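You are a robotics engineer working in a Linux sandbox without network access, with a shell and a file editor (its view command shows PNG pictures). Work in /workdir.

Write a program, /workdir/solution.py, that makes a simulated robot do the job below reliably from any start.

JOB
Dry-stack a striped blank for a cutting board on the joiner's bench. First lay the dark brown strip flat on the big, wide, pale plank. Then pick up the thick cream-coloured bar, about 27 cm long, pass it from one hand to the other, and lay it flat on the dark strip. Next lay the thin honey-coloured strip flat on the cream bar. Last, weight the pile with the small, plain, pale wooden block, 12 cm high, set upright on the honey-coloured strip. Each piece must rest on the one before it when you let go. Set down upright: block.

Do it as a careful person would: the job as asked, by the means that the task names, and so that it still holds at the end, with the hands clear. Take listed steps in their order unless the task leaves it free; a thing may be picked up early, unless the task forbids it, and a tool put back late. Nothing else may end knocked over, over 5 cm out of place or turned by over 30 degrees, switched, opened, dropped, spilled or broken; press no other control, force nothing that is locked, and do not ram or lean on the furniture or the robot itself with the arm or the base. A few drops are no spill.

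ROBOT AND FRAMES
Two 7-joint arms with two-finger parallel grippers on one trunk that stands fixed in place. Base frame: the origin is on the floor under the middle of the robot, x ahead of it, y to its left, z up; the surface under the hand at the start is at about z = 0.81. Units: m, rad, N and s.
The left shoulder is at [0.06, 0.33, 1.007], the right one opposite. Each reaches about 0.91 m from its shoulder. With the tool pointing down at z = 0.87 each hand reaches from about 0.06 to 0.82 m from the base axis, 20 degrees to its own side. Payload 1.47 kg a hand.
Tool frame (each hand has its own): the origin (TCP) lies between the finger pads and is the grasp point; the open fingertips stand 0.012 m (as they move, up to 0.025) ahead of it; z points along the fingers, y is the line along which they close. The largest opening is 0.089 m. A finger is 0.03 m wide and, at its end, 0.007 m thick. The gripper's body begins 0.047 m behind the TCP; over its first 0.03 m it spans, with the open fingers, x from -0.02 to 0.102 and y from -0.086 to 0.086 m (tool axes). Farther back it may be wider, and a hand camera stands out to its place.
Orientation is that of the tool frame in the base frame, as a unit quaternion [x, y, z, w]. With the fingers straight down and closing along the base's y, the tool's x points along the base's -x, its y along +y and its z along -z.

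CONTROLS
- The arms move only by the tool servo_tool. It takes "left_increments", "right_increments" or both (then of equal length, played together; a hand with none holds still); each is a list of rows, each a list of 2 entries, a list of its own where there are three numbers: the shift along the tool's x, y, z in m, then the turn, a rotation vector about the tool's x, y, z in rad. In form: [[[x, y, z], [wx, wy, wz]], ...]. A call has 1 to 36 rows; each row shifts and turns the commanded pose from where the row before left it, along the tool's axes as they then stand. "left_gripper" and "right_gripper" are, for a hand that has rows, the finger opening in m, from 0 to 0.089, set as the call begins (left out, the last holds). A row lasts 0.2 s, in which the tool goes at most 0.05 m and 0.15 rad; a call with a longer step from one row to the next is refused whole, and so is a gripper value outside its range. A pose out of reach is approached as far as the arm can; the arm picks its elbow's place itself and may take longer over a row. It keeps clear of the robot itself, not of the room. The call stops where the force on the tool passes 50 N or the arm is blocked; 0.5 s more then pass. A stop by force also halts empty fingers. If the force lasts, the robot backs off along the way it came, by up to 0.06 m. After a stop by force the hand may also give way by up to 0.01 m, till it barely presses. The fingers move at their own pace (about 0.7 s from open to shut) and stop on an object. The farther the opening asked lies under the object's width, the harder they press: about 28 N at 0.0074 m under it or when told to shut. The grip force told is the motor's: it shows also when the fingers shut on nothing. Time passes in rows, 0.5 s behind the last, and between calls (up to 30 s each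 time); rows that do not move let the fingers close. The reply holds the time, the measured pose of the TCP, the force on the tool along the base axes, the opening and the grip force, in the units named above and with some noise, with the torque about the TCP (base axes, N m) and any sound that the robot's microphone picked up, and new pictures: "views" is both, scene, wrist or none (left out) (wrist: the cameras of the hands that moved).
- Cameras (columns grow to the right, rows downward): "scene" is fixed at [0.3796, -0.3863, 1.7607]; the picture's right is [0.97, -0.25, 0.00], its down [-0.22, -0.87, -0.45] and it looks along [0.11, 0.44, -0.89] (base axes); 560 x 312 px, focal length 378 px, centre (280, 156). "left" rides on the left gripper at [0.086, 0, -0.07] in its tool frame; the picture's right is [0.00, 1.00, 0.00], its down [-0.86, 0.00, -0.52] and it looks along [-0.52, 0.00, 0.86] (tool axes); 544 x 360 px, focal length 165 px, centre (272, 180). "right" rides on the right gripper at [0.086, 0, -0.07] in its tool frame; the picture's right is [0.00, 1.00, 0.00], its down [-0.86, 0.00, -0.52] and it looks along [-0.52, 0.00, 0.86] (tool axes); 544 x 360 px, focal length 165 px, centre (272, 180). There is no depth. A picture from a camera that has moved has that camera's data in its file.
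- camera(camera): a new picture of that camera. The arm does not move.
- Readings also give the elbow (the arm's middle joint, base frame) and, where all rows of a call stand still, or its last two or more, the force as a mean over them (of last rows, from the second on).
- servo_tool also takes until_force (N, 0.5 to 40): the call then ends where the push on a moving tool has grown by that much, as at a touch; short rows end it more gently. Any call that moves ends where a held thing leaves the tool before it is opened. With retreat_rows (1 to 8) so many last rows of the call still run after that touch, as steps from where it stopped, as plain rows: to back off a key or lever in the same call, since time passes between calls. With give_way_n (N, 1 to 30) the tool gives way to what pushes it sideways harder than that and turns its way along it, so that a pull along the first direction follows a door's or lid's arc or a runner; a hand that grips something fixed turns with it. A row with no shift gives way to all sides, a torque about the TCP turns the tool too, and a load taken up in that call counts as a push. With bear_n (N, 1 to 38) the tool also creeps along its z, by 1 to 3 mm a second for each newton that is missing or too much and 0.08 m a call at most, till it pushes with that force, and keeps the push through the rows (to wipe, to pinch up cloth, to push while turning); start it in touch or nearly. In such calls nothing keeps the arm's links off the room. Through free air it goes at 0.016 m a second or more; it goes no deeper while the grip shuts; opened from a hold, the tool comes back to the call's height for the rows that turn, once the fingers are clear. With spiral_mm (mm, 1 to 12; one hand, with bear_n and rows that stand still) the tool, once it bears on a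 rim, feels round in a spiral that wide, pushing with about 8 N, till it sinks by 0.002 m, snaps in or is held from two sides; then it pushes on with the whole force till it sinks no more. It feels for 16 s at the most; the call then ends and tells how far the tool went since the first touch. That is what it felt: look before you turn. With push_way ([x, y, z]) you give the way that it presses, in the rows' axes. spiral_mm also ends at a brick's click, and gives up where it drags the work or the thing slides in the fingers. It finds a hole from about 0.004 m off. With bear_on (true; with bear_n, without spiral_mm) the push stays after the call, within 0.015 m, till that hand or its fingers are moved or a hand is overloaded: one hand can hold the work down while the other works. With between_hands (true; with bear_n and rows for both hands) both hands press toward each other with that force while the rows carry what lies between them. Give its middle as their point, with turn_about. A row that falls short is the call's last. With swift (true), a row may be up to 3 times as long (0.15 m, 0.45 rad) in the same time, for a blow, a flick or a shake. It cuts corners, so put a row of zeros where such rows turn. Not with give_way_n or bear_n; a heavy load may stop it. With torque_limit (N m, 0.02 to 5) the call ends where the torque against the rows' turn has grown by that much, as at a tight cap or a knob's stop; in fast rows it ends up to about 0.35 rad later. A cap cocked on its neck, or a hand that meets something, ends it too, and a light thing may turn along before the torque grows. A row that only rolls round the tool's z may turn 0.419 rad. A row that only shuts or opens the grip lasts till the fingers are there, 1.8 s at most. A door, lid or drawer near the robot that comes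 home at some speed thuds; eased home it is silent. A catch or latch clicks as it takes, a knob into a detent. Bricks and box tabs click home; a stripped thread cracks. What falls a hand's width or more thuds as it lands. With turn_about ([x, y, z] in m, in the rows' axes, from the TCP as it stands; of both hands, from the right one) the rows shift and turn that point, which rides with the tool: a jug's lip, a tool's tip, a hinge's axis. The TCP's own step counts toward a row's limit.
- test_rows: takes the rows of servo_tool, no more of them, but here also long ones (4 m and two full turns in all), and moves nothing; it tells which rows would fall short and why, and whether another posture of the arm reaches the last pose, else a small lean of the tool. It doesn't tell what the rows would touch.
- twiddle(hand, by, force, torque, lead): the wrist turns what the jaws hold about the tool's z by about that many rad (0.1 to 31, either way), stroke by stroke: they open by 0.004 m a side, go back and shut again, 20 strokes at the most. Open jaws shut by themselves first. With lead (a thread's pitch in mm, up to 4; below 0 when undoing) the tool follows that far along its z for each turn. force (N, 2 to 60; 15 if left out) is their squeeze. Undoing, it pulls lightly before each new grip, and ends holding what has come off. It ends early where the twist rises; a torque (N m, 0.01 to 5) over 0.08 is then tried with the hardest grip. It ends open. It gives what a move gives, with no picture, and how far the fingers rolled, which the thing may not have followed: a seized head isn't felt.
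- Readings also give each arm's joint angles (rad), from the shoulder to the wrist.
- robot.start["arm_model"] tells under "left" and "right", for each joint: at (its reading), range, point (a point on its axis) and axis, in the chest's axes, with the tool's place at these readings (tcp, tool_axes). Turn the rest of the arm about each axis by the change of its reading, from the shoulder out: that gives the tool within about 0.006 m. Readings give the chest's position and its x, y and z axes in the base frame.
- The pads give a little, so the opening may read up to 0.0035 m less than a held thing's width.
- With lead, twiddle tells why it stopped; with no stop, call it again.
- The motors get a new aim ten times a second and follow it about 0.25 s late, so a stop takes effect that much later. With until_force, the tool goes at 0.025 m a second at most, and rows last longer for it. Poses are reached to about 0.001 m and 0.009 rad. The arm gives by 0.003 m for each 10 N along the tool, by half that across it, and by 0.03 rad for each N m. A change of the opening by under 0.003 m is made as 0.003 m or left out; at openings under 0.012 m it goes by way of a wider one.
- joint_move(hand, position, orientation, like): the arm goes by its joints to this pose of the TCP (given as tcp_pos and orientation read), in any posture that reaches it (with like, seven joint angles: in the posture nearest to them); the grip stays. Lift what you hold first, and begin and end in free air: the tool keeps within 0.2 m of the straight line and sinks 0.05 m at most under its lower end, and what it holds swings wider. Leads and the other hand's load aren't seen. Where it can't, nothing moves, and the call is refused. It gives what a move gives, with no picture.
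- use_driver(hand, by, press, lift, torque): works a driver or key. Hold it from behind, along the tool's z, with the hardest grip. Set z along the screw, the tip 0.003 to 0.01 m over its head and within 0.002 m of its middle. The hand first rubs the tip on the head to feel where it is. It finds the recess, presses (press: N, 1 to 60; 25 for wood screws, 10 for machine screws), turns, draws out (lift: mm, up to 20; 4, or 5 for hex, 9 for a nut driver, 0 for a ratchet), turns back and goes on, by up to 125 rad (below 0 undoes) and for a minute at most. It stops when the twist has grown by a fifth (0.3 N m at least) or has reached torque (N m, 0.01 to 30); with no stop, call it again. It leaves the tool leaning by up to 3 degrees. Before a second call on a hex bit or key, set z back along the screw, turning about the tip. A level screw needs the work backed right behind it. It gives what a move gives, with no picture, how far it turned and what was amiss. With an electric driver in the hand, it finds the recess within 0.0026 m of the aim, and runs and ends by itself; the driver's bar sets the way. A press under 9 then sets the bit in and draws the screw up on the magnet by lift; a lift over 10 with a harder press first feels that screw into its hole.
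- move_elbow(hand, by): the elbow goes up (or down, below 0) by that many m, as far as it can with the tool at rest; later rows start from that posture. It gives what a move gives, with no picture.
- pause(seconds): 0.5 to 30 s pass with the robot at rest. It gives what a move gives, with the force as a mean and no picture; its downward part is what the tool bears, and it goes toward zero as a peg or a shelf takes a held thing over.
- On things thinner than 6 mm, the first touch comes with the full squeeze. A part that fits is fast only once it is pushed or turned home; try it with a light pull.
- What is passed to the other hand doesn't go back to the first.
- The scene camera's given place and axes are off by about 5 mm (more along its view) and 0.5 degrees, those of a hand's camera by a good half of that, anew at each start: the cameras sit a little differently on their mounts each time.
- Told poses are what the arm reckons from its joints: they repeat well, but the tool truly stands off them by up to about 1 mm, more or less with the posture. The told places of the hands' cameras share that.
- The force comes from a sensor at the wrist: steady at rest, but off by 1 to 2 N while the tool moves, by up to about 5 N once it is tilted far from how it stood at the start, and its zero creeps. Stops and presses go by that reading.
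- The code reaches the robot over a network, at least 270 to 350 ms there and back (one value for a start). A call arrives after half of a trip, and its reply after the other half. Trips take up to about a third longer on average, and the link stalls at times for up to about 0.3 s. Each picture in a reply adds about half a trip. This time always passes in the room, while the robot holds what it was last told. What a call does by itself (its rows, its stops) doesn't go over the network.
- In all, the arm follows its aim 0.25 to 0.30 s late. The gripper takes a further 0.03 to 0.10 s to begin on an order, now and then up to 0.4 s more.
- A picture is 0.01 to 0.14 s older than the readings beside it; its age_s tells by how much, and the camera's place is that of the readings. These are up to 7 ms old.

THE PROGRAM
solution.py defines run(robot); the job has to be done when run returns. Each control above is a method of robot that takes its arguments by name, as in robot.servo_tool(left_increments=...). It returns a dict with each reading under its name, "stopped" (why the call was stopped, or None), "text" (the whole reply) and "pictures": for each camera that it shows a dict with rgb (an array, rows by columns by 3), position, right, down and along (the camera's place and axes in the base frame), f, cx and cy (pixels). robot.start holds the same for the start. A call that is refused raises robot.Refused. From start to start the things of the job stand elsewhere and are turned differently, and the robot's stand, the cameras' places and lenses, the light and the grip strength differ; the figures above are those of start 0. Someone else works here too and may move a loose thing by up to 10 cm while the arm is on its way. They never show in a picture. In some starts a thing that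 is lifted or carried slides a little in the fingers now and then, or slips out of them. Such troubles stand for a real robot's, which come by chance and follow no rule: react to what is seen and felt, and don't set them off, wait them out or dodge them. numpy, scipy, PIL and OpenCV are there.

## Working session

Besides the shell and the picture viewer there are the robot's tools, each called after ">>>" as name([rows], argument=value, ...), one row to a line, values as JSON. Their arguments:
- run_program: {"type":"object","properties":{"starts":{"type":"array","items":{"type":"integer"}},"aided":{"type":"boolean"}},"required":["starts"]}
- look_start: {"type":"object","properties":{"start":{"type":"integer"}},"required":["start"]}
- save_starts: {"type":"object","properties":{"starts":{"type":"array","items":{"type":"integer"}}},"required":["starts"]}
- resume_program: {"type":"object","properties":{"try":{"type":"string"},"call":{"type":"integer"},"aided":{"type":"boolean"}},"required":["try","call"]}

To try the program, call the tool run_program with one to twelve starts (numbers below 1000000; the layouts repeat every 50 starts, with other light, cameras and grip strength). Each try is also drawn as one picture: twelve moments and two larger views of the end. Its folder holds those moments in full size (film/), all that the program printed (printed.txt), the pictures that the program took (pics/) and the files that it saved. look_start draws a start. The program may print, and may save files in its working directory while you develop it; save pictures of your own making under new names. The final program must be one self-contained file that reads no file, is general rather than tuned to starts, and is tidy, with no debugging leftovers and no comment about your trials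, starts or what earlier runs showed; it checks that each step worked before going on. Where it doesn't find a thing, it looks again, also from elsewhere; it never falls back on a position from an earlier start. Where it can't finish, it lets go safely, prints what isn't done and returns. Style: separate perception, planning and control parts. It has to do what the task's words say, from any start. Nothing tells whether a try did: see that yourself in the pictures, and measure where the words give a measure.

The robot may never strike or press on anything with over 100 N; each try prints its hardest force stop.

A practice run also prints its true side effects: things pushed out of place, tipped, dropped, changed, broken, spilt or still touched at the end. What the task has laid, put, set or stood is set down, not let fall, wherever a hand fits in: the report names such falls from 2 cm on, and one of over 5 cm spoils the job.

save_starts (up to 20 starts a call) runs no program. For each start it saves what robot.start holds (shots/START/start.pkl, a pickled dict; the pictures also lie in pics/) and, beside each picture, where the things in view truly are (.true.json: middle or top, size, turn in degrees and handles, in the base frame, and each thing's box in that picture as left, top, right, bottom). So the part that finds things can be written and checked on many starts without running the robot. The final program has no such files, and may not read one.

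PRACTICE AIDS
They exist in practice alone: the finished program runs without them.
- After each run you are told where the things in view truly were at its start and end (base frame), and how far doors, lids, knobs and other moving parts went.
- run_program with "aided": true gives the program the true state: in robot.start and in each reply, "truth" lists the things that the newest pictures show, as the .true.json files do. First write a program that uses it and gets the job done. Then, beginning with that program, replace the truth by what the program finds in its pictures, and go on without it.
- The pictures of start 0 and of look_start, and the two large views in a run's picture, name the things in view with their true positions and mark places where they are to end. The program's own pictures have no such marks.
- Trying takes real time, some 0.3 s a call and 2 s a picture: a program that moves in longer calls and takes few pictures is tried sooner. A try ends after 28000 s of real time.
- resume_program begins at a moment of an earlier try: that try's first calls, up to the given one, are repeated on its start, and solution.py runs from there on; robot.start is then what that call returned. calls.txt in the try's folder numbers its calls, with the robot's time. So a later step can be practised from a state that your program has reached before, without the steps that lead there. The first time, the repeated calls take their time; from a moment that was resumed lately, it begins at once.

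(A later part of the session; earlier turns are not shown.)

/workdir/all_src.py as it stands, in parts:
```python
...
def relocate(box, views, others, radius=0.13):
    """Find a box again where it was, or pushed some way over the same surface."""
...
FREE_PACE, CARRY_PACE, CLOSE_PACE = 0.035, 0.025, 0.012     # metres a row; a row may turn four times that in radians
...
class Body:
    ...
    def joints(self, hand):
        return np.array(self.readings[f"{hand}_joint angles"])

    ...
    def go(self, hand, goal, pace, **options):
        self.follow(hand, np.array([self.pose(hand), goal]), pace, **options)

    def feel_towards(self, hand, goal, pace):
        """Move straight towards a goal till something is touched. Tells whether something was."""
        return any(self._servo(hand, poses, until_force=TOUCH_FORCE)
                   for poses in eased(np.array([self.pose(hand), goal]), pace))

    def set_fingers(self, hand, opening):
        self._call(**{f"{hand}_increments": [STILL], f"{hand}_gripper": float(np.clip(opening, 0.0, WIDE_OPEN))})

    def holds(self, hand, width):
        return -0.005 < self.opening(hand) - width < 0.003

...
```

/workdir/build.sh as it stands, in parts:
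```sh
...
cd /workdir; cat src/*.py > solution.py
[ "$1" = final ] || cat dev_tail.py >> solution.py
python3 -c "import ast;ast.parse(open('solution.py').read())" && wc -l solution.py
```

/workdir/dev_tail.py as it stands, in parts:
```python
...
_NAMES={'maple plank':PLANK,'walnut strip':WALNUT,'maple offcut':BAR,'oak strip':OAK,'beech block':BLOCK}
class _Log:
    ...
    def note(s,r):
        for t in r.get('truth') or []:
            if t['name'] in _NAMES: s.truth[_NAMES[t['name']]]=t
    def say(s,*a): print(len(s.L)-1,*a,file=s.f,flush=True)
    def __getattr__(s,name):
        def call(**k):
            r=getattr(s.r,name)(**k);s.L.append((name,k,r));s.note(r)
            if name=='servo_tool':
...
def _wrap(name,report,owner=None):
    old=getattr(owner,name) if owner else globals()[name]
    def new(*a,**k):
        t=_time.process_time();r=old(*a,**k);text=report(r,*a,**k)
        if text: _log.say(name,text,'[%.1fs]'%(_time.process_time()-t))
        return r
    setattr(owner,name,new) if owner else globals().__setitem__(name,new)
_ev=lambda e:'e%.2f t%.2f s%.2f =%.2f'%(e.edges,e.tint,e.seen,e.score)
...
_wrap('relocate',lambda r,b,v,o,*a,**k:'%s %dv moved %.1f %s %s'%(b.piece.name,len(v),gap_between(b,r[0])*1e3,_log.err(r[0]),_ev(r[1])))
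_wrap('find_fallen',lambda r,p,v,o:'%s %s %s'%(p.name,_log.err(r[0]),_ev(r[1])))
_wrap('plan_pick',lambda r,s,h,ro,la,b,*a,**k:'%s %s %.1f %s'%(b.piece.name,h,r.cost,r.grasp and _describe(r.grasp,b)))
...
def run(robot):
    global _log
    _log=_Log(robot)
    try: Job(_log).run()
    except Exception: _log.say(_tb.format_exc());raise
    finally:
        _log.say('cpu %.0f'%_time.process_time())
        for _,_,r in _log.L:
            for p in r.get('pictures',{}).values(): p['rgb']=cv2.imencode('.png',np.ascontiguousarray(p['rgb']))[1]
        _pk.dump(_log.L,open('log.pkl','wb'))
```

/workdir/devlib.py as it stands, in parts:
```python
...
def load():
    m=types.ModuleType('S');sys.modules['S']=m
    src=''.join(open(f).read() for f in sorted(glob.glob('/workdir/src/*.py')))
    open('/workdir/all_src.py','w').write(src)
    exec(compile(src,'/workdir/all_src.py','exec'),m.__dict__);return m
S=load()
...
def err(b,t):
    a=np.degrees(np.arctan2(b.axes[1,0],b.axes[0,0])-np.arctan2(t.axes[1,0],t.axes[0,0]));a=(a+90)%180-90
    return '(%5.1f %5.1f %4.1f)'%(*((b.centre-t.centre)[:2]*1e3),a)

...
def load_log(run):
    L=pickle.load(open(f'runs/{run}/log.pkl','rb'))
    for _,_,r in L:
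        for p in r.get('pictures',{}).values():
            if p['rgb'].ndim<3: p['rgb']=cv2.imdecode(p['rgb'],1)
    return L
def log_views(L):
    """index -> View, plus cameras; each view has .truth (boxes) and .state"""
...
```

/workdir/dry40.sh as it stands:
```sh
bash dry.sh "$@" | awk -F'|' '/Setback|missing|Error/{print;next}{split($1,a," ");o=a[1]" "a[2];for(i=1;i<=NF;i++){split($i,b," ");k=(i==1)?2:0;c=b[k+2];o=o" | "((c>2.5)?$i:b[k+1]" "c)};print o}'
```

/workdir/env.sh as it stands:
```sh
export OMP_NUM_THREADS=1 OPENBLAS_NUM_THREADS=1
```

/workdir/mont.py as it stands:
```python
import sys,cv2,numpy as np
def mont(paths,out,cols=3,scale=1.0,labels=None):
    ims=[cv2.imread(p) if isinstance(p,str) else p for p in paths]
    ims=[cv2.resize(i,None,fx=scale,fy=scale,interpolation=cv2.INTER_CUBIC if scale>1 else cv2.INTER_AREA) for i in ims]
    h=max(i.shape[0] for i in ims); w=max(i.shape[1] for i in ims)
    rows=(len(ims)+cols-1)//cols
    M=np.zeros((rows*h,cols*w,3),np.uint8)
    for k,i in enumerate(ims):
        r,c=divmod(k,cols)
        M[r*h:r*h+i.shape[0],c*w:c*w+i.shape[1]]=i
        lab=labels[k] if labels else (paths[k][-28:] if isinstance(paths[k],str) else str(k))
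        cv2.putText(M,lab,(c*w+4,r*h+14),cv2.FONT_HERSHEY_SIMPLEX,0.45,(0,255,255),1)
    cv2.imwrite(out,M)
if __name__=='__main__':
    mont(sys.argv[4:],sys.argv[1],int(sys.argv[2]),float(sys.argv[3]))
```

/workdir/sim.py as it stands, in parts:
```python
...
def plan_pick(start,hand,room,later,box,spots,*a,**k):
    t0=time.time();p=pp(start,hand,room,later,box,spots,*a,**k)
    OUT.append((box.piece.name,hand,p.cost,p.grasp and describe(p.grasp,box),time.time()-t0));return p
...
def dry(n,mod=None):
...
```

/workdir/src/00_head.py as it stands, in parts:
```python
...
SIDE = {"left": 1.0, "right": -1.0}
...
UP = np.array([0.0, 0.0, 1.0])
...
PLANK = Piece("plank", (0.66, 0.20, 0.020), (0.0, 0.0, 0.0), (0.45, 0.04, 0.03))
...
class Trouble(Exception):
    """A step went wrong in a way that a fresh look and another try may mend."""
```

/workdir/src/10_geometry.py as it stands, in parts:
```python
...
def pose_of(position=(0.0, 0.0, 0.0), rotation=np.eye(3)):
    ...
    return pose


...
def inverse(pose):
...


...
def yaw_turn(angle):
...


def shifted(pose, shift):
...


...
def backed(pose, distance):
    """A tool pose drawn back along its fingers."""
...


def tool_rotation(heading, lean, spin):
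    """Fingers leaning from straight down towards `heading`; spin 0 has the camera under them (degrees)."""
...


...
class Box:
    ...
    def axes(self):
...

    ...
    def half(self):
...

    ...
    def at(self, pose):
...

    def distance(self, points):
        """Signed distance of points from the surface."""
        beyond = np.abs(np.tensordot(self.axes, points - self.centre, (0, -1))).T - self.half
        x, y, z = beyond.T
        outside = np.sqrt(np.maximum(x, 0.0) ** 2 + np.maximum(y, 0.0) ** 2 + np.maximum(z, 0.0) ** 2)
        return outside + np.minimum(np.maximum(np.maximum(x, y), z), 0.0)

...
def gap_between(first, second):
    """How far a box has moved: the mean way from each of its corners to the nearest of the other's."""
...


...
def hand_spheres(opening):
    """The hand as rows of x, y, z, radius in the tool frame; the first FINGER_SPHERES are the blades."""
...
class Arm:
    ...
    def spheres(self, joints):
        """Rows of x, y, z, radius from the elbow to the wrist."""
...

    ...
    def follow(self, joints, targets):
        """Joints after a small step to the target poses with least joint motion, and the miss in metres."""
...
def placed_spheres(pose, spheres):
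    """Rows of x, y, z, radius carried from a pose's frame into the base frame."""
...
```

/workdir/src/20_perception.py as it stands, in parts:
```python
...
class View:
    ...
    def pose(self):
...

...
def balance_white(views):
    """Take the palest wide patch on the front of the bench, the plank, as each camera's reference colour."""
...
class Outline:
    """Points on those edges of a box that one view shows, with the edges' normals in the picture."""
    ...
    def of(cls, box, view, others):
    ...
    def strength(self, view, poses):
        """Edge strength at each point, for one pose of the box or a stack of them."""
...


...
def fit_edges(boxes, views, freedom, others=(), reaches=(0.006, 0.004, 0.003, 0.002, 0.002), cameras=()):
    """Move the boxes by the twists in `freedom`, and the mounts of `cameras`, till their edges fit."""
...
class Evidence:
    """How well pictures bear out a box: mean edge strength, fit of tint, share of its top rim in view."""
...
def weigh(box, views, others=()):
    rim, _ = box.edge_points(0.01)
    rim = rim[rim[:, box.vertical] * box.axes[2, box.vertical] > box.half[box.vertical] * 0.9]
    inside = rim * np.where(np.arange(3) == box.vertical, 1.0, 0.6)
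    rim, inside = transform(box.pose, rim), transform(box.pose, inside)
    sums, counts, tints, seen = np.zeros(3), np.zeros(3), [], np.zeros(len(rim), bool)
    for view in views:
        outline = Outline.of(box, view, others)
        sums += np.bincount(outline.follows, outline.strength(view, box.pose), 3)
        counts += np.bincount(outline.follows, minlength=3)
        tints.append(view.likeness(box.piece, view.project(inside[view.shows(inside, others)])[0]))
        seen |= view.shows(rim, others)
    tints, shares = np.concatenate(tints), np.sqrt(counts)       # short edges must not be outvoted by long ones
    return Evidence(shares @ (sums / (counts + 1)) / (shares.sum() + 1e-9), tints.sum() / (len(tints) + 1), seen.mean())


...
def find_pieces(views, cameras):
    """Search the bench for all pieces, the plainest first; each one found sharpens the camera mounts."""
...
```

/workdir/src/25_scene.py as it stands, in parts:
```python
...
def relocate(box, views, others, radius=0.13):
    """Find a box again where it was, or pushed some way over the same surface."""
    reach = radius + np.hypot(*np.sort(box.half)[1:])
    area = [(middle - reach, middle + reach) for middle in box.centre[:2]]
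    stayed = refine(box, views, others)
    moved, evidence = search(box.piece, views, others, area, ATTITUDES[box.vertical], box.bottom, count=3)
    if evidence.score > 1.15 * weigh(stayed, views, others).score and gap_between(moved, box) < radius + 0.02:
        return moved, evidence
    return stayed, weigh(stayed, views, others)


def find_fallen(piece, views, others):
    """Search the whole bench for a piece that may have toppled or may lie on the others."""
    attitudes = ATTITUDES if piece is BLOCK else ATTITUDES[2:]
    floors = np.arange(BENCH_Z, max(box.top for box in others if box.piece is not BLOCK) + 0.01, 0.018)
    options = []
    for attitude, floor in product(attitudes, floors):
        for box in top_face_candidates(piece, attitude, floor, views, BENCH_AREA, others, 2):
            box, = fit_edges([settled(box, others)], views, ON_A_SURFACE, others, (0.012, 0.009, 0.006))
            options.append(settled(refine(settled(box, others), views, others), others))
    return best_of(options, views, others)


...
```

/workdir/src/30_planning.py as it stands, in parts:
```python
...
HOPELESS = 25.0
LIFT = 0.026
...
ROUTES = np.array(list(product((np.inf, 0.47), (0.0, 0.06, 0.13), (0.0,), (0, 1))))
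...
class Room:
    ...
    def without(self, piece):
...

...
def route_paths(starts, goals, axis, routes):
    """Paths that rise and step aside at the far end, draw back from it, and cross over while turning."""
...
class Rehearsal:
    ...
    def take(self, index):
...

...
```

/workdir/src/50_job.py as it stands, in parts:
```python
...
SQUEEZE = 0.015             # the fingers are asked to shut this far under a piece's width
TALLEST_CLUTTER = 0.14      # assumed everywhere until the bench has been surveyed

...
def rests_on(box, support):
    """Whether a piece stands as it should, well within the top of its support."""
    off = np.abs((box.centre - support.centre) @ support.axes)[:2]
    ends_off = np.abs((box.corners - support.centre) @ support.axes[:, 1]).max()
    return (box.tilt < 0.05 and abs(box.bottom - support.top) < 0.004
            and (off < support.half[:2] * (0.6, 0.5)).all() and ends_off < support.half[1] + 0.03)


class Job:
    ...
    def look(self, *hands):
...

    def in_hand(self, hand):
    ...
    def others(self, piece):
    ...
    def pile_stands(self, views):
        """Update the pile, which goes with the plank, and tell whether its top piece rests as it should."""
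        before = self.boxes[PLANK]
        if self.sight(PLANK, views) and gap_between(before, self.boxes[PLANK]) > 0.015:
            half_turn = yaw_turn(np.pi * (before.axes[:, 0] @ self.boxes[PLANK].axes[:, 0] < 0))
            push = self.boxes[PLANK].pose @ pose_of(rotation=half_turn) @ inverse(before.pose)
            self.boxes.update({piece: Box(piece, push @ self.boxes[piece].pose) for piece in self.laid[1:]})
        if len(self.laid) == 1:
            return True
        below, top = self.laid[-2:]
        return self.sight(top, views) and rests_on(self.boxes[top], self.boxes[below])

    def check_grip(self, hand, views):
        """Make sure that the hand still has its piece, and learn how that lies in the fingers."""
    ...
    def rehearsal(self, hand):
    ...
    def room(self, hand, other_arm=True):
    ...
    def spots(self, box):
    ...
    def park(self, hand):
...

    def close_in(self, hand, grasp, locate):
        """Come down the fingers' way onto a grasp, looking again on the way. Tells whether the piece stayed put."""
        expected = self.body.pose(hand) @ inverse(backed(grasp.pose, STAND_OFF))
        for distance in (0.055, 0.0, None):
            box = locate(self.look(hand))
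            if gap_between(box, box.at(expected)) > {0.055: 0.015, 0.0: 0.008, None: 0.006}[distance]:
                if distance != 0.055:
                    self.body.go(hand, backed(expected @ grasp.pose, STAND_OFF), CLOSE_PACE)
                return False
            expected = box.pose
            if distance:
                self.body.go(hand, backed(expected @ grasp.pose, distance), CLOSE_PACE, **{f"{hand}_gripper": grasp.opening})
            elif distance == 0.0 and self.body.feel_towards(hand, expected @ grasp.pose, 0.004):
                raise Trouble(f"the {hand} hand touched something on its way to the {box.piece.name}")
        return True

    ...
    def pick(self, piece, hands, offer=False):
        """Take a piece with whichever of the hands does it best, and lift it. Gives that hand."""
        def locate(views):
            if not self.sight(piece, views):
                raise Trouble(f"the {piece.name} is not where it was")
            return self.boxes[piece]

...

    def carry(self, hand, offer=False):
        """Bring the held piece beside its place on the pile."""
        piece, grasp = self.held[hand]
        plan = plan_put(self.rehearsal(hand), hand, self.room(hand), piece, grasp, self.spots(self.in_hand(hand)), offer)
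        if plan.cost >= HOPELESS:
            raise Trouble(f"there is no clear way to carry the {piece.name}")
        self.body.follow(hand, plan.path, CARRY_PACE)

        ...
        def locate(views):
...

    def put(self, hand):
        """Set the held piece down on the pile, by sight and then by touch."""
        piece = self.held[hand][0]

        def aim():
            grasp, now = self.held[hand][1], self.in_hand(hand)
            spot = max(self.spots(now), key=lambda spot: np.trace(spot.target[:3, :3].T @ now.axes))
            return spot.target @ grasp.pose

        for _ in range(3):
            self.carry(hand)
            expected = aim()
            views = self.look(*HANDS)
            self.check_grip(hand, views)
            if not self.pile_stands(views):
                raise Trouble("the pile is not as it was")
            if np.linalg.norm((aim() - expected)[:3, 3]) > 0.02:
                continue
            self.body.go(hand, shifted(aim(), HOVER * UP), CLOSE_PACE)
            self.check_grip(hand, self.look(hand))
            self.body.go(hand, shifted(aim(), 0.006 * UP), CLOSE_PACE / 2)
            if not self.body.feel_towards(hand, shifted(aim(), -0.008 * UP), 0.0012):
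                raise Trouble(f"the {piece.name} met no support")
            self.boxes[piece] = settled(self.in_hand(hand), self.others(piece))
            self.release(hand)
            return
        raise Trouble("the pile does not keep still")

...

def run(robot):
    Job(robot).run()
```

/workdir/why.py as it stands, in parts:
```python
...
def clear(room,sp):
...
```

```bash
cd /workdir && . ./env.sh && cat > t_close.py <<'EOF'
"""Evidence of true and displaced beliefs in logged single views."""
from devlib import *
rng=np.random.default_rng(0)
def calibrated(run):
    L=load_log(run);V,cams=log_views(L);idx=sorted(V)
    f=f'runs/{run}/cal.pkl'
    first=[V[i]() for i in idx[:12]]
    if not __import__('os').path.exists(f):
        S.find_pieces(first,list(cams.values()));pickle.dump([c.mount for c in cams.values()],open(f,'wb'))
    for c,m in zip(cams.values(),pickle.load(open(f,'rb'))): c.mount=m
    S.balance_white(first)
    return L,V,cams
def parts(box,v,others):
    o=S.Outline.of(box,v,others);s=o.strength(v,box.pose)
    return ' '.join('%.2f/%-3d'%(s[o.follows==a].mean() if (o.follows==a).any() else 0,(o.follows==a).sum()) for a in range(3))
if __name__=='__main__':
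    run=sys.argv[1];L,V,cams=calibrated(run);piece=getattr(S,sys.argv[2])
    for i in map(int,sys.argv[3:]):
        v=V[i]();tb=v.truth;b=tb[piece];oth=[x for x in tb.values() if x is not b]
        f,=S.fit_edges([b],[v],S.ON_A_SURFACE,oth);e=S.weigh(f,[v],oth)
        r,e2=S.relocate(b,[v],oth)
        print(i,'true',err(f,b),parts(f,v,oth),'e%.2f t%.2f s%.2f'%(e.edges,e.tint,e.seen),'| reloc',err(r,b),'%.2f'%e2.score)
        o=[]
        for d in ((.05,0),(-.05,0),(0,.05),(0,-.025),(.03,.03)):
            g=b.at(S.shifted(b.pose,b.axes@(*d,0)));f,=S.fit_edges([g],[v],S.ON_A_SURFACE,oth);e=S.weigh(f,[v],oth);o.append('e%.2f t%.2f'%(e.edges,e.tint))
        print('      ghosts',*o,sep=' | ')
EOF
python3 t_close.py 006_start0 WALNUT 28 30 34 39 43; python3 t_close.py 006_start16 WALNUT 36 68 70 74 107 109 150 196; sed -n 191,290p runs/006_start16/dev.txt | grep -v '  \. ' | cut -c1-170
```

```text
28 true ( -0.0  -1.3 -0.2) 0.49/70  0.50/12  0.00/0   e0.48 t0.72 s1.00 | reloc ( -0.0  -1.3 -0.2) 0.48
      ghosts | e0.35 t0.78 | e0.31 t0.70 | e0.43 t0.20 | e0.19 t0.44 | e0.10 t0.43
30 true ( -1.1  -1.1 -0.2) 0.49/70  0.57/12  0.00/0   e0.50 t0.62 s1.00 | reloc ( -1.1  -1.1 -0.2) 0.46
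      ghosts | e0.40 t0.70 | e0.38 t0.58 | e0.32 t0.19 | e0.19 t0.37 | e0.11 t0.37
34 true ( -1.2  -1.2 -0.1) 0.51/39  0.54/6   0.00/0   e0.49 t0.68 s0.54 | reloc ( -1.2  -1.2 -0.1) 0.48
      ghosts | e0.36 t0.69 | e0.27 t0.67 | e0.35 t0.24 | e0.18 t0.50 | e0.07 t0.40
39 true ( -0.3  -1.2 -0.2) 0.47/70  0.59/12  0.00/0   e0.49 t0.56 s1.00 | reloc ( -0.3  -1.3 -0.2) 0.42
      ghosts | e0.36 t0.64 | e0.36 t0.52 | e0.32 t0.20 | e0.20 t0.36 | e0.09 t0.37
43 true ( -0.4  -0.8 -0.0) 0.44/34  0.65/6   0.00/0   e0.46 t0.65 s0.49 | reloc ( -0.4  -0.8 -0.0) 0.44
      ghosts | e0.30 t0.73 | e0.26 t0.63 | e0.34 t0.25 | e0.16 t0.46 | e0.09 t0.40
36 true ( -1.5  -1.1  0.4) 0.47/70  0.48/18  0.21/4   e0.42 t0.71 s1.00 | reloc ( -1.5  -1.1  0.4) 0.42
      ghosts | e0.32 t0.74 | e0.31 t0.70 | e0.35 t0.18 | e0.14 t0.46 | e0.13 t0.39
68 true ( -0.1  -1.3  0.3) 0.49/70  0.71/6   0.00/0   e0.51 t0.78 s0.86 | reloc ( -0.1  -1.3  0.3) 0.51
      ghosts | e0.37 t0.77 | e0.39 t0.73 | e0.35 t0.19 | e0.15 t0.50 | e0.11 t0.43
70 true ( -6.1  -2.1  0.4) 0.53/66  0.63/6   0.00/0   e0.52 t0.65 s0.84 | reloc ( -7.8  -2.2  0.4) 0.49
      ghosts | e0.41 t0.68 | e0.32 t0.70 | e0.33 t0.15 | e0.21 t0.41 | e0.09 t0.39
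74 true ( -1.2  -0.9  0.6) 0.54/50  0.57/12  0.08/4   e0.45 t0.71 s0.65 | reloc (  5.9  -0.1  0.5) 0.48
      ghosts | e0.35 t0.76 | e0.33 t0.72 | e0.35 t0.17 | e0.14 t0.47 | e0.12 t0.41
107 true ( -6.5  -2.1  0.4) 0.50/66  0.67/6   0.00/0   e0.51 t0.57 s0.84 | reloc ( -6.9  -2.1  0.3) 0.45
      ghosts | e0.42 t0.58 | e0.31 t0.68 | e0.32 t0.21 | e0.20 t0.39 | e0.09 t0.38
109 true (  0.1  -1.3  0.4) 0.53/54  0.00/0   0.00/0   e0.52 t0.54 s0.59 | reloc (  0.1  -1.3  0.4) 0.43
      ghosts | e0.40 t0.50 | e0.39 t0.44 | e0.24 t0.16 | e0.11 t0.37 | e0.06 t0.36
150 true ( -0.5  -1.5  0.3) 0.49/67  0.69/6   0.00/0   e0.51 t0.80 s0.84 | reloc ( -0.5  -1.5  0.3) 0.51
      ghosts | e0.39 t0.79 | e0.39 t0.75 | e0.40 t0.17 | e0.15 t0.49 | e0.10 t0.45
196 true (  0.1  -1.3  0.4) 0.51/56  0.00/0   0.00/0   e0.50 t0.46 s0.62 | reloc (  0.1  -1.3  0.4) 0.38
      ghosts | e0.38 t0.41 | e0.39 t0.41 | e0.25 t0.22 | e0.12 t0.29 | e0.08 t0.36
202 relocate plank 2v moved 1.2 err(0.9 0.1 0.0 | 0.2) tilt 0.0/0 e0.67 t0.80 s0.54 =0.67 [2.8s]
204 check_grip right err(-1.3 -8.1 -1.1 | 0.2) tilt 0.5/0 e0.75 t0.54 s0.46 =0.61 [0.0s]
212 relocate plank 3v moved 0.7 err(0.8 -0.5 0.0 | 0.2) tilt 0.0/0 e0.63 t0.92 s0.82 =0.63 [2.8s]
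212 relocate dark strip 3v moved 7.4 err(0.8 -1.2 0.0 | 0.3) tilt 0.0/0 e0.62 t0.63 s0.95 =0.58 [0.8s]
212 plan_pick cream bar left 2.8 w60+29 off-50 lean34 camU [1.1s]
212 plan_pick cream bar right 2.3 w60+29 off-50 lean24 camU [1.5s]
214 relocate cream bar 1v moved 0.7 err(-0.4 -0.1 0.0 | -0.1) tilt 0.0/0 e0.60 t0.84 s1.00 =0.60 [0.4s]
216 relocate cream bar 1v moved 0.3 err(-0.5 0.1 0.0 | -0.1) tilt 0.0/0 e0.59 t0.75 s1.00 =0.59 [0.6s]
218 relocate cream bar 1v moved 0.4 err(-0.1 0.0 0.0 | -0.1) tilt 0.0/0 e0.50 t0.64 s0.99 =0.47 [0.7s]
221 check_grip right err(0.2 -0.3 1.9 | -0.4) tilt 0.7/0 e0.45 t0.62 s0.78 =0.41 [0.0s]
221 plan_put 0.9 [0.2s]
224 check_grip right err(0.3 -0.3 3.1 | -1.0) tilt 4.8/6 e0.32 t0.70 s0.78 =0.32 [0.0s]
224 plan_pick cream bar left 1.0 w60+29 off+20 lean49 camT [0.5s]
227 check_grip right err(0.5 -0.7 1.1 | -1.2) tilt 5.6/6 e0.48 t0.65 s0.81 =0.46 [0.0s]
230 check_grip right err(0.6 -0.6 1.8 | -1.3) tilt 5.4/6 e0.45 t0.62 s0.82 =0.42 [0.0s]
233 check_grip right err(0.7 -0.6 1.6 | -1.3) tilt 5.4/6 e0.44 t0.52 s0.84 =0.36 [0.0s]
238 check_grip left err(1.4 2.4 3.4 | -0.4) tilt 5.4/6 e0.59 t0.63 s0.49 =0.54 [0.0s]
238 plan_put 0.2 [0.1s]
241 check_grip left err(0.9 1.4 3.8 | -0.5) tilt 0.8/1 e0.61 t0.61 s0.47 =0.54 [0.1s]
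241 relocate plank 2v moved 1.6 err(0.1 -1.1 0.0 | 0.4) tilt 0.0/0 e0.63 t0.91 s0.36 =0.54 [2.6s]
241 relocate dark strip 2v moved 3.0 err(-0.4 1.6 0.0 | 0.3) tilt 0.0/0 e0.61 t0.61 s0.50 =0.55 [0.9s]
243 check_grip left err(1.9 0.4 1.8 | -0.9) tilt 0.5/1 e0.40 t0.67 s0.50 =0.39 [0.0s]
251 relocate plank 3v moved 1.9 err(0.6 -0.3 0.0 | 0.1) tilt 0.0/0 e0.62 t0.91 s0.92 =0.62 [2.6s]
251 relocate cream bar 3v moved 1.8 err(2.1 -0.8 0.0 | -0.1) tilt 0.0/0 e0.42 t0.81 s1.00 =0.42 [1.0s]
251 plan_pick honey strip left 2.5 w50+19 off-35 lean34 camU [3.6s]
251 plan_pick honey strip right 2.4 w50+19 off-35 lean34 camT [2.2s]
253 relocate honey strip 1v moved 1.1 err(0.3 -2.1 0.0 | 0.2) tilt 0.0/0 e0.60 t0.88 s1.00 =0.60 [0.7s]
255 relocate honey strip 1v moved 0.3 err(0.1 -2.0 0.0 | 0.1) tilt 0.0/0 e0.58 t0.74 s1.00 =0.58 [0.6s]
257 relocate honey strip 1v moved 0.9 err(0.9 -1.6 0.0 | 0.1) tilt 0.0/0 e0.62 t0.53 s0.76 =0.51 [0.5s]
260 check_grip right err(-0.1 -1.6 0.9 | 0.1) tilt 0.0/0 e0.65 t0.51 s0.56 =0.53 [0.0s]
260 plan_put 0.6 [0.1s]
263 check_grip right err(1.2 -2.1 2.7 | -0.3) tilt 0.6/0 e0.61 t0.55 s0.58 =0.52 [0.0s]
263 relocate plank 2v moved 1.1 err(0.4 0.3 0.0 | -0.0) tilt 0.0/0 e0.67 t0.93 s0.56 =0.67 [1.2s]
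263 relocate cream bar 2v moved 0.5 err(2.1 -0.9 0.0 | 0.1) tilt 0.0/0 e0.46 t0.76 s0.59 =0.46 [0.5s]
265 check_grip right err(1.9 -1.2 1.0 | 0.4) tilt 0.2/0 e0.71 t0.54 s0.58 =0.60 [0.0s]
273 relocate plank 3v moved 2.1 err(1.6 -0.1 0.0 | 0.3) tilt 0.0/0 e0.66 t0.93 s0.69 =0.66 [2.4s]
273 relocate honey strip 3v moved 0.3 err(1.7 -1.3 0.0 | -0.1) tilt 0.0/0 e0.69 t0.71 s1.00 =0.69 [0.8s]
273 plan_pick block left 1.2 w40+34 off-11 lean42 camU [0.8s]
273 plan_pick block right 1.4 w40+34 off-13 lean54 camT [0.4s]
275 relocate block 1v moved 2.3 err(0.7 1.2 0.0 | 2.9) tilt 0.0/0 e0.42 t0.94 s1.00 =0.42 [0.5s]
277 relocate block 1v moved 2.2 err(-1.5 0.7 0.0 | 3.6) tilt 0.0/0 e0.37 t0.91 s1.00 =0.37 [0.3s]
279 relocate block 1v moved 81.0 err(55.7 100.5 0.0 | 16.0) tilt 0.0/0 e0.28 t0.77 s1.00 =0.28 [0.2s]
281 plan_pick block left 5.0 w40+11 off-12 lean66 camU [1.2s]
281 plan_pick block right 25.0 None [0.3s]
283 relocate block 1v moved 92.0 err(176.9 141.3 0.0 | -1.0) tilt 0.0/0 e0.22 t0.67 s1.00 =0.22 [0.5s]
284 plan_pick block left 25.0 None [0.1s]
284 plan_pick block right 25.0 None [0.1s]
```

```bash
cd /workdir && . ./env.sh && python3 - <<'EOF'
import re
def sub(path,old,new,count=1):
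    s=open(path).read();assert s.count(old)>=1,(path,old);open(path,'w').write(s.replace(old,new,count))
sub('src/10_geometry.py','''    def distance(self, points):
        """Signed distance of points from the surface."""''','''    def named_like(self, other):
        """The same box, with its axes given the senses that are nearest to another's."""
        senses = np.array([(1, 1, 1), (1, -1, -1), (-1, 1, -1), (-1, -1, 1)])
        return self.at(pose_of(self.centre, self.axes * senses[np.argmax(senses @ np.diag(self.axes.T @ other.axes))]))

    def distance(self, points):
        """Signed distance of points from the surface."""''')
sub('src/20_perception.py','''    rim = rim[rim[:, box.vertical] * box.axes[2, box.vertical] > box.half[box.vertical] * 0.9]''',
 '''    rim = rim[rim[:, box.vertical] * np.sign(box.axes[2, box.vertical]) > box.half[box.vertical] * 0.99]''')
sub('src/25_scene.py','''    if evidence.score > 1.15 * weigh(stayed, views, others).score and gap_between(moved, box) < radius + 0.02:
        return moved, evidence''','''    if evidence.score > 1.2 * weigh(stayed, views, others).score and gap_between(moved, box) < radius + 0.02:
        return moved.named_like(box), evidence''')
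s=open('src/50_job.py').read()
a=s.index('    def close_in(');b=s.index('    def carry(')
s=s[:a]+'''    def close_in(self, hand, grasp, box, track):
        """Come down the fingers' way onto a grasp, with a last look on the way, and shut the fingers."""
        self.body.go(hand, backed(box.pose @ grasp.pose, LAST_LOOK), CLOSE_PACE, **{f"{hand}_gripper": grasp.opening})
        box = track(self.look(hand))
        self.body.go(hand, backed(box.pose @ grasp.pose, LAST_LOOK - 0.005), CLOSE_PACE)
        if self.body.feel_towards(hand, box.pose @ grasp.pose, 0.004):
            raise Trouble(f"the {hand} hand touched something on its way to the {box.piece.name}")
        self.body.set_fingers(hand, grasp.width - SQUEEZE)
        if not self.body.holds(hand, grasp.width):
            raise Trouble(f"the {hand} hand missed the {box.piece.name}")
        self.held[hand] = box.piece, replace(grasp, pose=inverse(box.pose) @ self.body.pose(hand))

    def release(self, hand):
        _, grasp = self.held.pop(hand)
        self.body.set_fingers(hand, grasp.width + 0.022)
        self.body.go(hand, backed(self.body.pose(hand), grasp.stand_off), CLOSE_PACE)

    def pick(self, piece, hands, offer=False):
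        """Take a piece with whichever of the hands does it best, and lift it. Gives that hand."""
        def track(views):
            box = nudged(self.boxes[piece], views, self.others(piece))
            if not weigh(box, views, self.others(piece)).convincing:
                raise Trouble(f"the {piece.name} is no longer under the hand")
            return box

        planned = self.boxes[piece]
        plans = {hand: plan_pick(self.rehearsal(hand), hand, self.room(hand), self.room(hand).without(piece),
                                 planned, self.spots(planned), offer) for hand in hands}
        hand = min(plans, key=lambda name: plans[name].cost)
        if plans[hand].cost >= HOPELESS:
            raise Trouble(f"there is no clear way to take the {piece.name}")
        self.body.follow(hand, plans[hand].path, FREE_PACE)
        box, evidence = relocate(planned, self.look(hand), self.others(piece))
        if not evidence.convincing or gap_between(box, planned) > 0.015:
            raise Trouble(f"the {piece.name} is not where it was")
        self.boxes[piece] = box
        self.close_in(hand, plans[hand].grasp, box, track)
        del self.boxes[piece]
        self.body.go(hand, shifted(self.body.pose(hand), LIFT * UP), CLOSE_PACE / 2)
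        self.check_grip(hand, self.look(hand))
        return hand

'''+s[b:]
a=s.index('        def locate(views):\n            self.check_grip(giver');b=s.index('    def put(')
s=s[:a]+'''        def track(views):
            self.check_grip(giver, views + self.look(giver))
            return self.in_hand(giver)

        box = track(self.look(taker))
        for _ in range(3):
            planned = box
            plan = plan_pick(self.rehearsal(taker), taker, self.room(taker), self.room(taker, False).without(piece),
                             planned, self.spots(planned), lift=0.0)
            if plan.cost >= HOPELESS:
                raise Trouble(f"the {taker} hand has no clear way to the {piece.name}")
            self.body.follow(taker, plan.path, FREE_PACE)
            box = track(self.look(taker))
            if gap_between(box, planned) < 0.015:
                self.close_in(taker, plan.grasp, box, track)
                self.receiver = taker
                self.release(giver)
                self.park(giver)
                return taker
        raise Trouble(f"the {piece.name} does not keep still")

'''+s[b:]
s=s.replace('''            half_turn = yaw_turn(np.pi * (before.axes[:, 0] @ self.boxes[PLANK].axes[:, 0] < 0))
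            push = self.boxes[PLANK].pose @ pose_of(rotation=half_turn) @ inverse(before.pose)
''','''            push = self.boxes[PLANK].pose @ inverse(before.pose)
''')
s=s.replace('''TALLEST_CLUTTER''','''LAST_LOOK = 0.055           # the hand looks once more from this far before its grasp
TALLEST_CLUTTER''',1)
s=s.replace('''    ends_off = np.abs((box.corners - support.centre) @ support.axes[:, 1]).max()
''','''    overhang = np.abs((box.corners - support.centre) @ support.axes[:, 1]).max() - support.half[1]
''').replace("and ends_off < support.half[1] + 0.03)","and overhang < 0.03)")
open('src/50_job.py','w').write(s)
sub('src/25_scene.py','''def find_fallen(''','''def nudged(box, views, others):
    """A resting box corrected from close by, where its far end is too aslant to tell its place lengthwise."""
    along = box.axes[:, np.argmax(box.half * (np.arange(3) != box.vertical))]
    freedom = np.array([[*0.001 * along, 0, 0, 0], [*0.01 * np.cross(UP, along), 0, 0, 0], [0, 0, 0, *0.03 * UP]])
    return fit_edges([box], views, freedom, others)[0]


def find_fallen(''')
sub('dev_tail.py',"_wrap('find_fallen'","_wrap('nudged',lambda r,b,v,o:'%s moved %.1f %s %s'%(b.piece.name,gap_between(b,r)*1e3,_log.err(r),_ev(weigh(r,v,o))))\n_wrap('find_fallen'")
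sub('dev_tail.py',"def run(robot):\n    global _log","MAX_SETBACKS=3\ndef run(robot):\n    global _log")
sub('dev_tail.py',"""            if t['name'] in _NAMES: s.truth[_NAMES[t['name']]]=t
""","""            if t['name'] in _NAMES:
                p=_NAMES[t['name']];o=s.truth.get(p);s.truth[p]=t
                if o and np.linalg.norm(np.subtract(o['centre'],t['centre']))>.004 and p not in [q for q,_ in _job.held.values()] and p not in _job.laid[-1:]:
                    s.say('TRUTH',p.name,o['centre'],o['yaw'],'->',t['centre'],t['yaw'],t.get('tilt'))
""")
sub('dev_tail.py',"    global _log\n    _log=_Log(robot)\n    try: Job(_log).run()","    global _log,_job,print\n    _log=_Log(robot);_job=Job(_log);_p=print\n    print=lambda *a,**k:_p(*a,**k) if k else (_p(*a),_log.say('##',*a))\n    try: _job.run()")
sub('sim.py',"OUT=[]","S.relocate=lambda b,v,o:(b,S.Evidence(1,1,1));S.nudged=lambda b,v,o:b;S.weigh=lambda *a:S.Evidence(1,1,1)\nOUT=[]")
EOF
./build.sh && time bash dry40.sh $(seq 0 39)
```

```text
1483 solution.py
0 22s | r 1.1 | r 1.7 | l 1.3 | r 1.9 | l 2.1
1 17s | r 1.2 | r 1.7 | l 1.2 | l 2.4 | l 10.1 w40+34 off+13 lean54 hd-65 camT
2 16s | r 1.1 | r 2.2 | l 1.3 | l 4.5 w50+19 off+20 lean34 hd-90 camT | l 1.5
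3 17s | r 1.4 | r 1.8 | l 1.2 | l 1.8 | l 1.5
4 17s | r 1.5 | r 1.8 | l 1.2 | l 2.2 | l 6.1 w40+19 off-11 lean42 hd-55 camT
5 14s | r 1.2 | r 1.9 | l 1.2 | r 4.2 w50+11 off-20 lean44 hd90 camT | l 2.1
    Setback: the right hand has no clear way out.
    Setback while letting go: the right hand has no clear way out.
6 17s | r 1.2 | r 1.6 | l 1.3 | r 2.0
7 23s | r 1.2 | r 2.0 | l 1.3 | l 6.5 w50+34 off-35 lean44 hd-58 camT | l 1.2
8 14s | r 1.4 | r 2.5 | l 1.3 | r 1.5 | r 2.9 w40+34 off-13 lean54 hd76 camT
9 16s | r 1.2 | l 2.1 | r 1.4 | l 1.9 | r 1.6
10 19s | r 1.2 | l 2.5 | r 1.4 | r 1.4 | r 18.3 w40+34 off+12 lean66 hd91 camT
11 16s | r 1.2 | r 1.8 | l 1.3 | l 6.2 w50+34 off-85 lean52 hd-90 camT | l 3.6 w40+34 off-12 lean66 hd-98 camT
12 18s | r 1.2 | r 1.8 | l 1.2 | l 5.8 w50+19 off+35 lean34 hd-90 camU | l 1.2
13 18s | r 1.2 | l 2.0 | r 1.4 | r 1.3 | r 1.9
    Setback: the left hand has no clear way out.
    Setback while letting go: the left hand has no clear way out.
14 21s | r 1.2 | r 2.4 | l 1.2 | r 7.1 w50+11 off+35 lean34 hd90 camT | l 3.1 w40+34 off+13 lean54 hd-80 camT
15 20s | r 1.2 | r 1.7 | l 1.2 | l 3.1 w50+34 off+0 lean44 hd-90 camT | l 1.4
16 21s | r 1.1 | r 1.8 | l 1.2 | l 2.3 | l 1.4
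17 19s | r 1.1 | r 2.0 | l 1.2 | l 2.9 w50+34 off+0 lean34 hd-90 camT | l 1.1
18 15s | r 1.2 | r 1.9 | l 1.3 | l 1.5 | l 9.4 w40+34 off-13 lean54 hd-57 camT
19 17s | r 1.2 | r 1.8 | l 1.2 | l 3.9 w50+34 off+20 lean34 hd-90 camT | l 1.2
20 24s | r 1.1 | r 1.8 | l 1.2 | r 9.6 w50+34 off-65 lean34 hd93 camT | l 1.3
    Setback: the left hand has no clear way out.
21 17s | r 1.2 | r 2.4 | l 1.2 | l 3.0 w50+34 off+20 lean52 hd-15 camT
22 14s | r 1.1 | r 2.2 | l 1.3 | r 1.6 | l 24.1 w40+34 off+13 lean54 hd-62 camT
23 18s | r 1.2 | r 1.9 | l 1.2 | l 1.6 | r 1.8
24 14s | r 1.0 | r 1.9 | l 1.3 | r 1.7 | l 1.5
    Setback: the right hand has no clear way out.
    Setback while letting go: the right hand has no clear way out.
25 10s | r 1.1 | r 1.8 | l 1.3
    Setback: there is no clear way to carry the honey strip.
26 17s | r 1.2 | r 1.8 | l 1.3 | r 3.5 w50+19 off+20 lean52 hd-1 camT
27 28s | r 1.2 | r 2.5 | l 1.4 | r 1.4 | l 0.9
28 15s | r 1.2 | l 2.5 | r 1.4 | r 1.3 | l 1.7
29 18s | r 1.2 | r 2.0 | l 1.3 | l 1.8 | l 1.3
    Setback: the right hand has no clear way out.
    Setback while letting go: the right hand has no clear way out.
30 20s | r 1.2 | r 1.9 | l 1.2 | l 2.1 | r 5.1 w40+19 off-13 lean54 hd1 camT
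31 15s | r 1.1 | r 2.4 | l 1.2 | l 17.6 w50+34 off-20 lean44 hd-90 camT | r 5.9 w40+34 off+13 lean54 hd64 camU
    Setback: the right hand has no clear way out.
    Setback while letting go: the right hand has no clear way out.
32 10s | r 1.2 | r 1.8 | l 1.3
33 17s | r 1.1 | r 1.9 | l 1.2 | l 2.1 | r 1.5
34 18s | r 1.2 | r 3.3 w60+19 off-65 lean12 hd0 camU | l 1.2 | l 3.2 w50+19 off+35 lean44 hd-90 camT | l 1.4
35 20s | r 1.2 | r 1.8 | l 1.2 | l 3.9 w50+34 off-35 lean34 hd-90 camU | r 9.0 w40+34 off+9 lean78 hd80 camT
36 19s | r 1.1 | r 1.8 | l 1.2 | l 2.1 | l 1.4
37 19s | r 1.1 | l 2.0 | r 1.4 | r 3.7 w50+34 off-50 lean44 hd90 camT | l 1.7
    Setback: there is no clear way to take the block.
38 14s | r 1.1 | r 3.0 w60+29 off-65 lean12 hd0 camU | l 1.2 | r 23.0 w50+19 off+20 lean44 hd92 camT | l 25.0 None
39 15s | r 1.2 | r 1.8 | l 1.2 | l 2.2 | l 4.5 w40+34 off-13 lean54 hd-73 camT
real	5m58.771s
user	11m33.781s
sys	0m2.898s
```

```bash
cd /workdir && . ./env.sh && cat > t_out.py <<'EOF'
import why
from why import *
op=S.plan_travel
def pt(start,room,goal,opening):
    p=op(start,room,goal,opening)
    if p.cost>8:
        print('  travel %.1f'%p.cost,'q',start.joints[0],'at',start.poses[0,:3,3],'z',start.poses[0,:3,2],'x',start.poses[0,:3,0])
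        r=start.take([0]*len(S.ROUTES));paths=S.route_paths(r.poses,goal[None].repeat(len(S.ROUTES),0),np.tile(S.UP,(len(S.ROUTES),1)),S.ROUTES)
        for k in (0,1,8,9):
            q=start.joints[:1];Q=[];M=[]
            for P in paths[k,1:]: q,e=start.arm.follow(q,P[None]);Q.append(q[0]);M.append(e[0])
            Q=np.array(Q);play=np.minimum(Q-start.arm.limits[:,0],start.arm.limits[:,1]-Q)
            sp=np.concatenate([S.placed_spheres(paths[k,1:],S.hand_spheres(opening)[None]),start.arm.spheres(Q)],1)
            print('    ',S.ROUTES[k],'miss %.3f'%max(M),'play',play.min(0),'end',Q[-1],clear(room,sp))
    return p
S.plan_travel=pt
for n in map(int,sys.argv[1:]): j=dry(n)
print(j.body.arms['left'].limits.T,j.body.arms['right'].limits.T)
EOF
(python3 t_out.py 6 25 21 > s1.txt 2>&1 & python3 t_out.py 32 14 30 > s2.txt 2>&1; wait; cat s1.txt s2.txt | awk '!s[$0]++' | cut -c1-200)
```

```text
  travel 100.9 q [ 1.15  0.57 -0.88  1.88 -1.61 -1.22  1.04] at [0.41 0.09 0.97] z [-0.04  0.79 -0.62] x [-0.03  0.61  0.79]
     [inf  0.  0.  0.] miss 0.000 play [ 1.55  1.49  1.69  1.22 -0.37  0.15  1.84] end [ 1.33 -0.3  -1.18  1.75 -3.42 -1.51  1.06] 
     [inf  0.  0.  1.] miss 0.000 play [ 1.54  0.98  0.83  1.21  0.76 -0.29 -2.76] end [ 0.85  1.08 -2.22  1.88 -2.29 -1.95  5.81] 
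     [0.47 0.06 0.   0.  ] miss 0.000 play [ 1.62  1.52  1.76  1.31 -0.35  0.15  1.83] end [ 1.3  -0.28 -1.17  1.75 -3.4  -1.51  1.03] 
     [0.47 0.06 0.   1.  ] miss 0.000 play [ 1.54  0.97  0.83  1.27  0.75 -0.29 -2.75] end [ 0.84  1.08 -2.23  1.88 -2.29 -1.95  5.81] 
    Setback: the right hand has no clear way out.
  travel 100.7 q [ 1.14  0.45 -0.97  1.91 -1.74 -1.29  1.07] at [0.41 0.03 1.01] z [-0.04  0.79 -0.62] x [-0.03  0.61  0.79]
     [inf  0.  0.  0.] miss 0.000 play [ 1.66  1.61  1.74  1.24 -0.33  0.16  1.91] end [ 1.27 -0.26 -1.16  1.75 -3.38 -1.5   1.01] 
     [inf  0.  0.  1.] miss 0.000 play [ 1.59  0.92  0.79  1.24  0.78 -0.35 -2.69] end [ 0.79  1.14 -2.26  1.89 -2.26 -2.    5.75] 
     [0.47 0.06 0.   0.  ] miss 0.000 play [ 1.7   1.63  1.78  1.29 -0.32  0.16  1.8 ] end [ 1.25 -0.25 -1.16  1.75 -3.37 -1.5   0.99] 
     [0.47 0.06 0.   1.  ] miss 0.000 play [ 1.59  0.92  0.8   1.27  0.77 -0.34 -2.7 ] end [ 0.8   1.14 -2.26  1.89 -2.26 -2.    5.76] 
    Setback while letting go: the right hand has no clear way out.
6 17s r 1.2 w50+19 off+0 lean0 hd1 cam-|r 1.6 w60+29 off-35 lean24 hd-8 camU|l 1.3 w60+29 off+20 lean52 hd-87 camT|r 2.0 w50+34 off+0 lean52 hd-2 camT
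  travel 102.1 q [ 2.7   0.59 -1.97  2.12  0.96  1.14  1.94] at [0.31 0.1  1.03] z [ 0.    0.41 -0.91] x [-0.   -0.91 -0.41]
     [inf  0.  0.  0.] miss 0.000 play [ 0.32  1.18  0.51  0.89  2.1   1.41 -0.31] end [ 1.99  0.79 -2.53  2.16  0.42  1.67  3.36] 
     [inf  0.  0.  1.] miss 0.000 play [-0.36  1.41 -0.38  0.85  2.1   1.55  0.82] end [ 3.41  0.62 -3.44  2.18 -0.17  1.56 -2.24] 
     [0.47 0.06 0.   0.  ] miss 0.000 play [ 0.33  1.2   0.5   0.96  2.12  1.37 -0.3 ] end [ 1.99  0.79 -2.53  2.16  0.42  1.67  3.36] 
     [0.47 0.06 0.   1.  ] miss 0.000 play [-0.39  1.43 -0.4   0.92  2.12  1.55  0.83] end [ 3.44  0.62 -3.46  2.18 -0.18  1.56 -2.23] 
25 11s r 1.1 w50+34 off+0 lean0 hd170 cam-|r 1.8 w60+29 off-35 lean24 hd-7 camU|l 1.3 w60+29 off+20 lean52 hd-90 camT
  travel 100.4 q [ 1.52  0.92 -1.17  1.44 -0.01  1.65  1.93] at [0.51 0.11 0.97] z [ 0.01  0.79 -0.62] x [0.01 0.62 0.79]
     [inf  0.  0.  0.] miss 0.000 play [ 0.99  1.14  0.62  0.91  2.73  1.46 -0.18] end [ 1.55  0.48 -2.43  1.98  0.31  1.54  3.24] 
     [inf  0.  0.  1.] miss 0.008 play [1.12 0.52 1.63 1.02 1.91 0.68 1.13] end [ 1.53 -1.51 -0.64  1.84 -1.14  2.42 -1.63] 
     [0.47 0.06 0.   0.  ] miss 0.000 play [ 0.86  1.16  0.55  0.93  2.78  1.35 -0.23] end [ 1.65  0.44 -2.5   1.99  0.26  1.52  3.28] 
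     [0.47 0.06 0.   1.  ] miss 0.053 play [0.78 0.47 1.44 1.05 1.88 0.61 1.14] end [ 1.6  -1.55 -0.59  1.83 -1.18  2.5  -1.59] 
    Setback: the left hand has no clear way out.
21 18s r 1.2 w50+19 off+0 lean12 hd0 camT|r 2.4 w60+29 off-65 lean12 hd0 camU|l 1.2 w60+29 off+20 lean24 hd-91 camU|l 3.0 w50+34 off+20 lean52 hd-15 camT
[[-3.05 -2.02 -3.05 -0.05 -3.05 -1.66 -3.05]
 [ 3.05  2.06  3.05  3.16  3.05  3.11  3.05]] [[-3.05 -2.02 -3.05 -0.05 -3.05 -1.66 -3.05]
 [ 3.05  2.06  3.05  3.16  3.05  3.11  3.05]]
  travel 102.1 q [ 2.83  0.55 -2.05  2.17  0.9   1.09  1.99] at [0.3  0.1  1.03] z [ 0.01  0.41 -0.91] x [-0.02 -0.91 -0.41]
     [inf  0.  0.  0.] miss 0.000 play [ 0.21  1.21  0.47  0.86  2.16  1.43 -0.36] end [ 2.07  0.75 -2.57  2.16  0.38  1.64  3.41] 
     [inf  0.  0.  1.] miss 0.000 play [-0.47  1.41 -0.45  0.83  2.16  1.54  0.87] end [ 3.52  0.64 -3.51  2.18 -0.22  1.57 -2.19] 
     [0.47 0.06 0.   0.  ] miss 0.000 play [ 0.22  1.22  0.46  0.95  2.18  1.4  -0.36] end [ 2.07  0.75 -2.57  2.16  0.38  1.64  3.41] 
     [0.47 0.06 0.   1.  ] miss 0.000 play [-0.5   1.41 -0.47  0.91  2.18  1.53  0.88] end [ 3.55  0.64 -3.53  2.18 -0.23  1.57 -2.17] 
32 11s r 1.2 w50+19 off+0 lean0 hd180 cam-|r 1.8 w60+29 off-35 lean24 hd0 camU|l 1.3 w60+29 off+35 lean24 hd-91 camU
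  travel 100.5 q [ 1.99 -0.59 -0.84  2.69  1.57 -1.22 -1.05] at [0.41 0.18 1.01] z [ 0.81 -0.01 -0.59] x [ 0.59 -0.01  0.81]
     [inf  0.  0.  0.] miss 0.000 play [ 1.06  0.59  2.22  0.47  1.07 -0.72 -1.57] end [ 1.95 -1.44 -0.74  1.63  1.83 -2.38 -4.62] 
     [inf  0.  0.  1.] miss 0.000 play [ 1.06  0.98  1.6   0.47  0.59 -0.05  2.  ] end [ 1.53 -0.68 -1.45  1.48  2.46 -1.71  1.05] 
     [0.47 0.06 0.   0.  ] miss 0.000 play [ 1.06  0.55  2.25  0.52  1.08 -0.78 -1.54] end [ 2.   -1.48 -0.68  1.64  1.8  -2.44 -4.59] 
     [0.47 0.06 0.   1.  ] miss 0.000 play [ 1.07  1.03  1.56  0.52  0.56 -0.03  1.78] end [ 1.53 -0.65 -1.49  1.48  2.49 -1.69  1.01] 
    Setback while letting go: the left hand has no clear way out.
14 21s r 1.2 w50+19 off+0 lean0 hd0 cam-|r 2.4 w60+29 off+35 lean24 hd-11 camU|l 1.2 w60+29 off-20 lean52 hd-91 camT|r 7.1 w50+11 off+35 lean34 hd90 camT|l 3.1 w40+34 off+13 lean54 hd-80 camT
  travel 102.2 q [ 2.65  0.81 -1.58  1.95 -0.09  0.81  1.3 ] at [0.31 0.17 1.05] z [ 0.81 -0.01 -0.59] x [ 0.59 -0.01  0.81]
     [inf  0.  0.  0.] miss 0.000 play [-0.82  1.25 -0.65  0.69  2.68  1.47  1.06] end [ 3.87  0.75 -3.71  2.16 -0.38  1.64 -2.  ] 
     [inf  0.  0.  1.] miss 0.000 play [ 0.04  1.01  0.41  0.71  2.55  1.48 -0.38] end [ 2.12  0.73 -2.59  2.17  0.36  1.63  3.44] 
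     [0.47 0.06 0.   0.  ] miss 0.000 play [-0.82  1.26 -0.65  0.78  2.68  1.46  1.05] end [ 3.87  0.75 -3.71  2.16 -0.37  1.64 -2.  ] 
     [0.47 0.06 0.   1.  ] miss 0.000 play [ 0.06  1.03  0.41  0.8   2.57  1.46 -0.38] end [ 2.11  0.74 -2.59  2.17  0.36  1.63  3.43] 
30 20s r 1.2 w50+19 off+0 lean0 hd0 cam-|r 1.9 w60+29 off-35 lean24 hd0 camU|l 1.2 w60+29 off+20 lean52 hd-91 camT|l 2.1 w50+34 off-20 lean44 hd-90 camT|r 5.1 w40+19 off-13 lean54 hd1 camT
```

```bash
cd /workdir && cat src/00_head.py src/10_geometry.py > solution.py && cat >> solution.py <<'EOF'
def run(robot):
    np.set_printoptions(precision=2,suppress=True)
    def jm(h,pos,ang,like):
        s=SIDE[h];R=tool_rotation(*np.multiply(ang,(s,1,s)))
        try:
            r=robot.joint_move(hand=h,position=[pos[0],pos[1]*s,pos[2]],orientation=Rotation.from_matrix(R).as_quat().tolist(),like=list(like))
            print(h,'like',np.array(like),'got',np.array(r[h+'_joint angles']),np.array(r[h+'_tcp_pos']),'elbow',r[h+'_elbow'],'t',r['time_s'],r['stopped'],'|',r['text'][:150].replace('\n',' / '))
            return r[h+'_joint angles']
        except robot.Refused as e: print(h,'like',like,'refused',e)
    P=((0.36,0.56,1.10),(0,0,60));Q=((0.36,0.38,1.10),(0,0,50))
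    home=jm('left',*P,robot.start['left_joint angles'])
    jm('left',P[0],(0,0,100),[1.99,0.79,-2.53,2.16,0.42,1.67,2.7])
    jm('left',*P,home)
    jm('left',*P,[1.53,-0.68,-1.45,1.48,2.46,-1.61,1.05])
    jm('left',*P,home)
    hr=jm('right',*Q,robot.start['right_joint angles'])
    jm('right',(0.38,0.2,1.1),(-80,50,180),[1.14,0.45,-0.97,1.91,-1.74,-1.29,1.07])
    jm('right',*Q,hr)
    jm('right',Q[0],(0,0,100),[1.99,0.79,-2.53,2.16,0.42,1.67,2.7])
    jm('right',*Q,hr)
EOF
```

```text
(no output)
```

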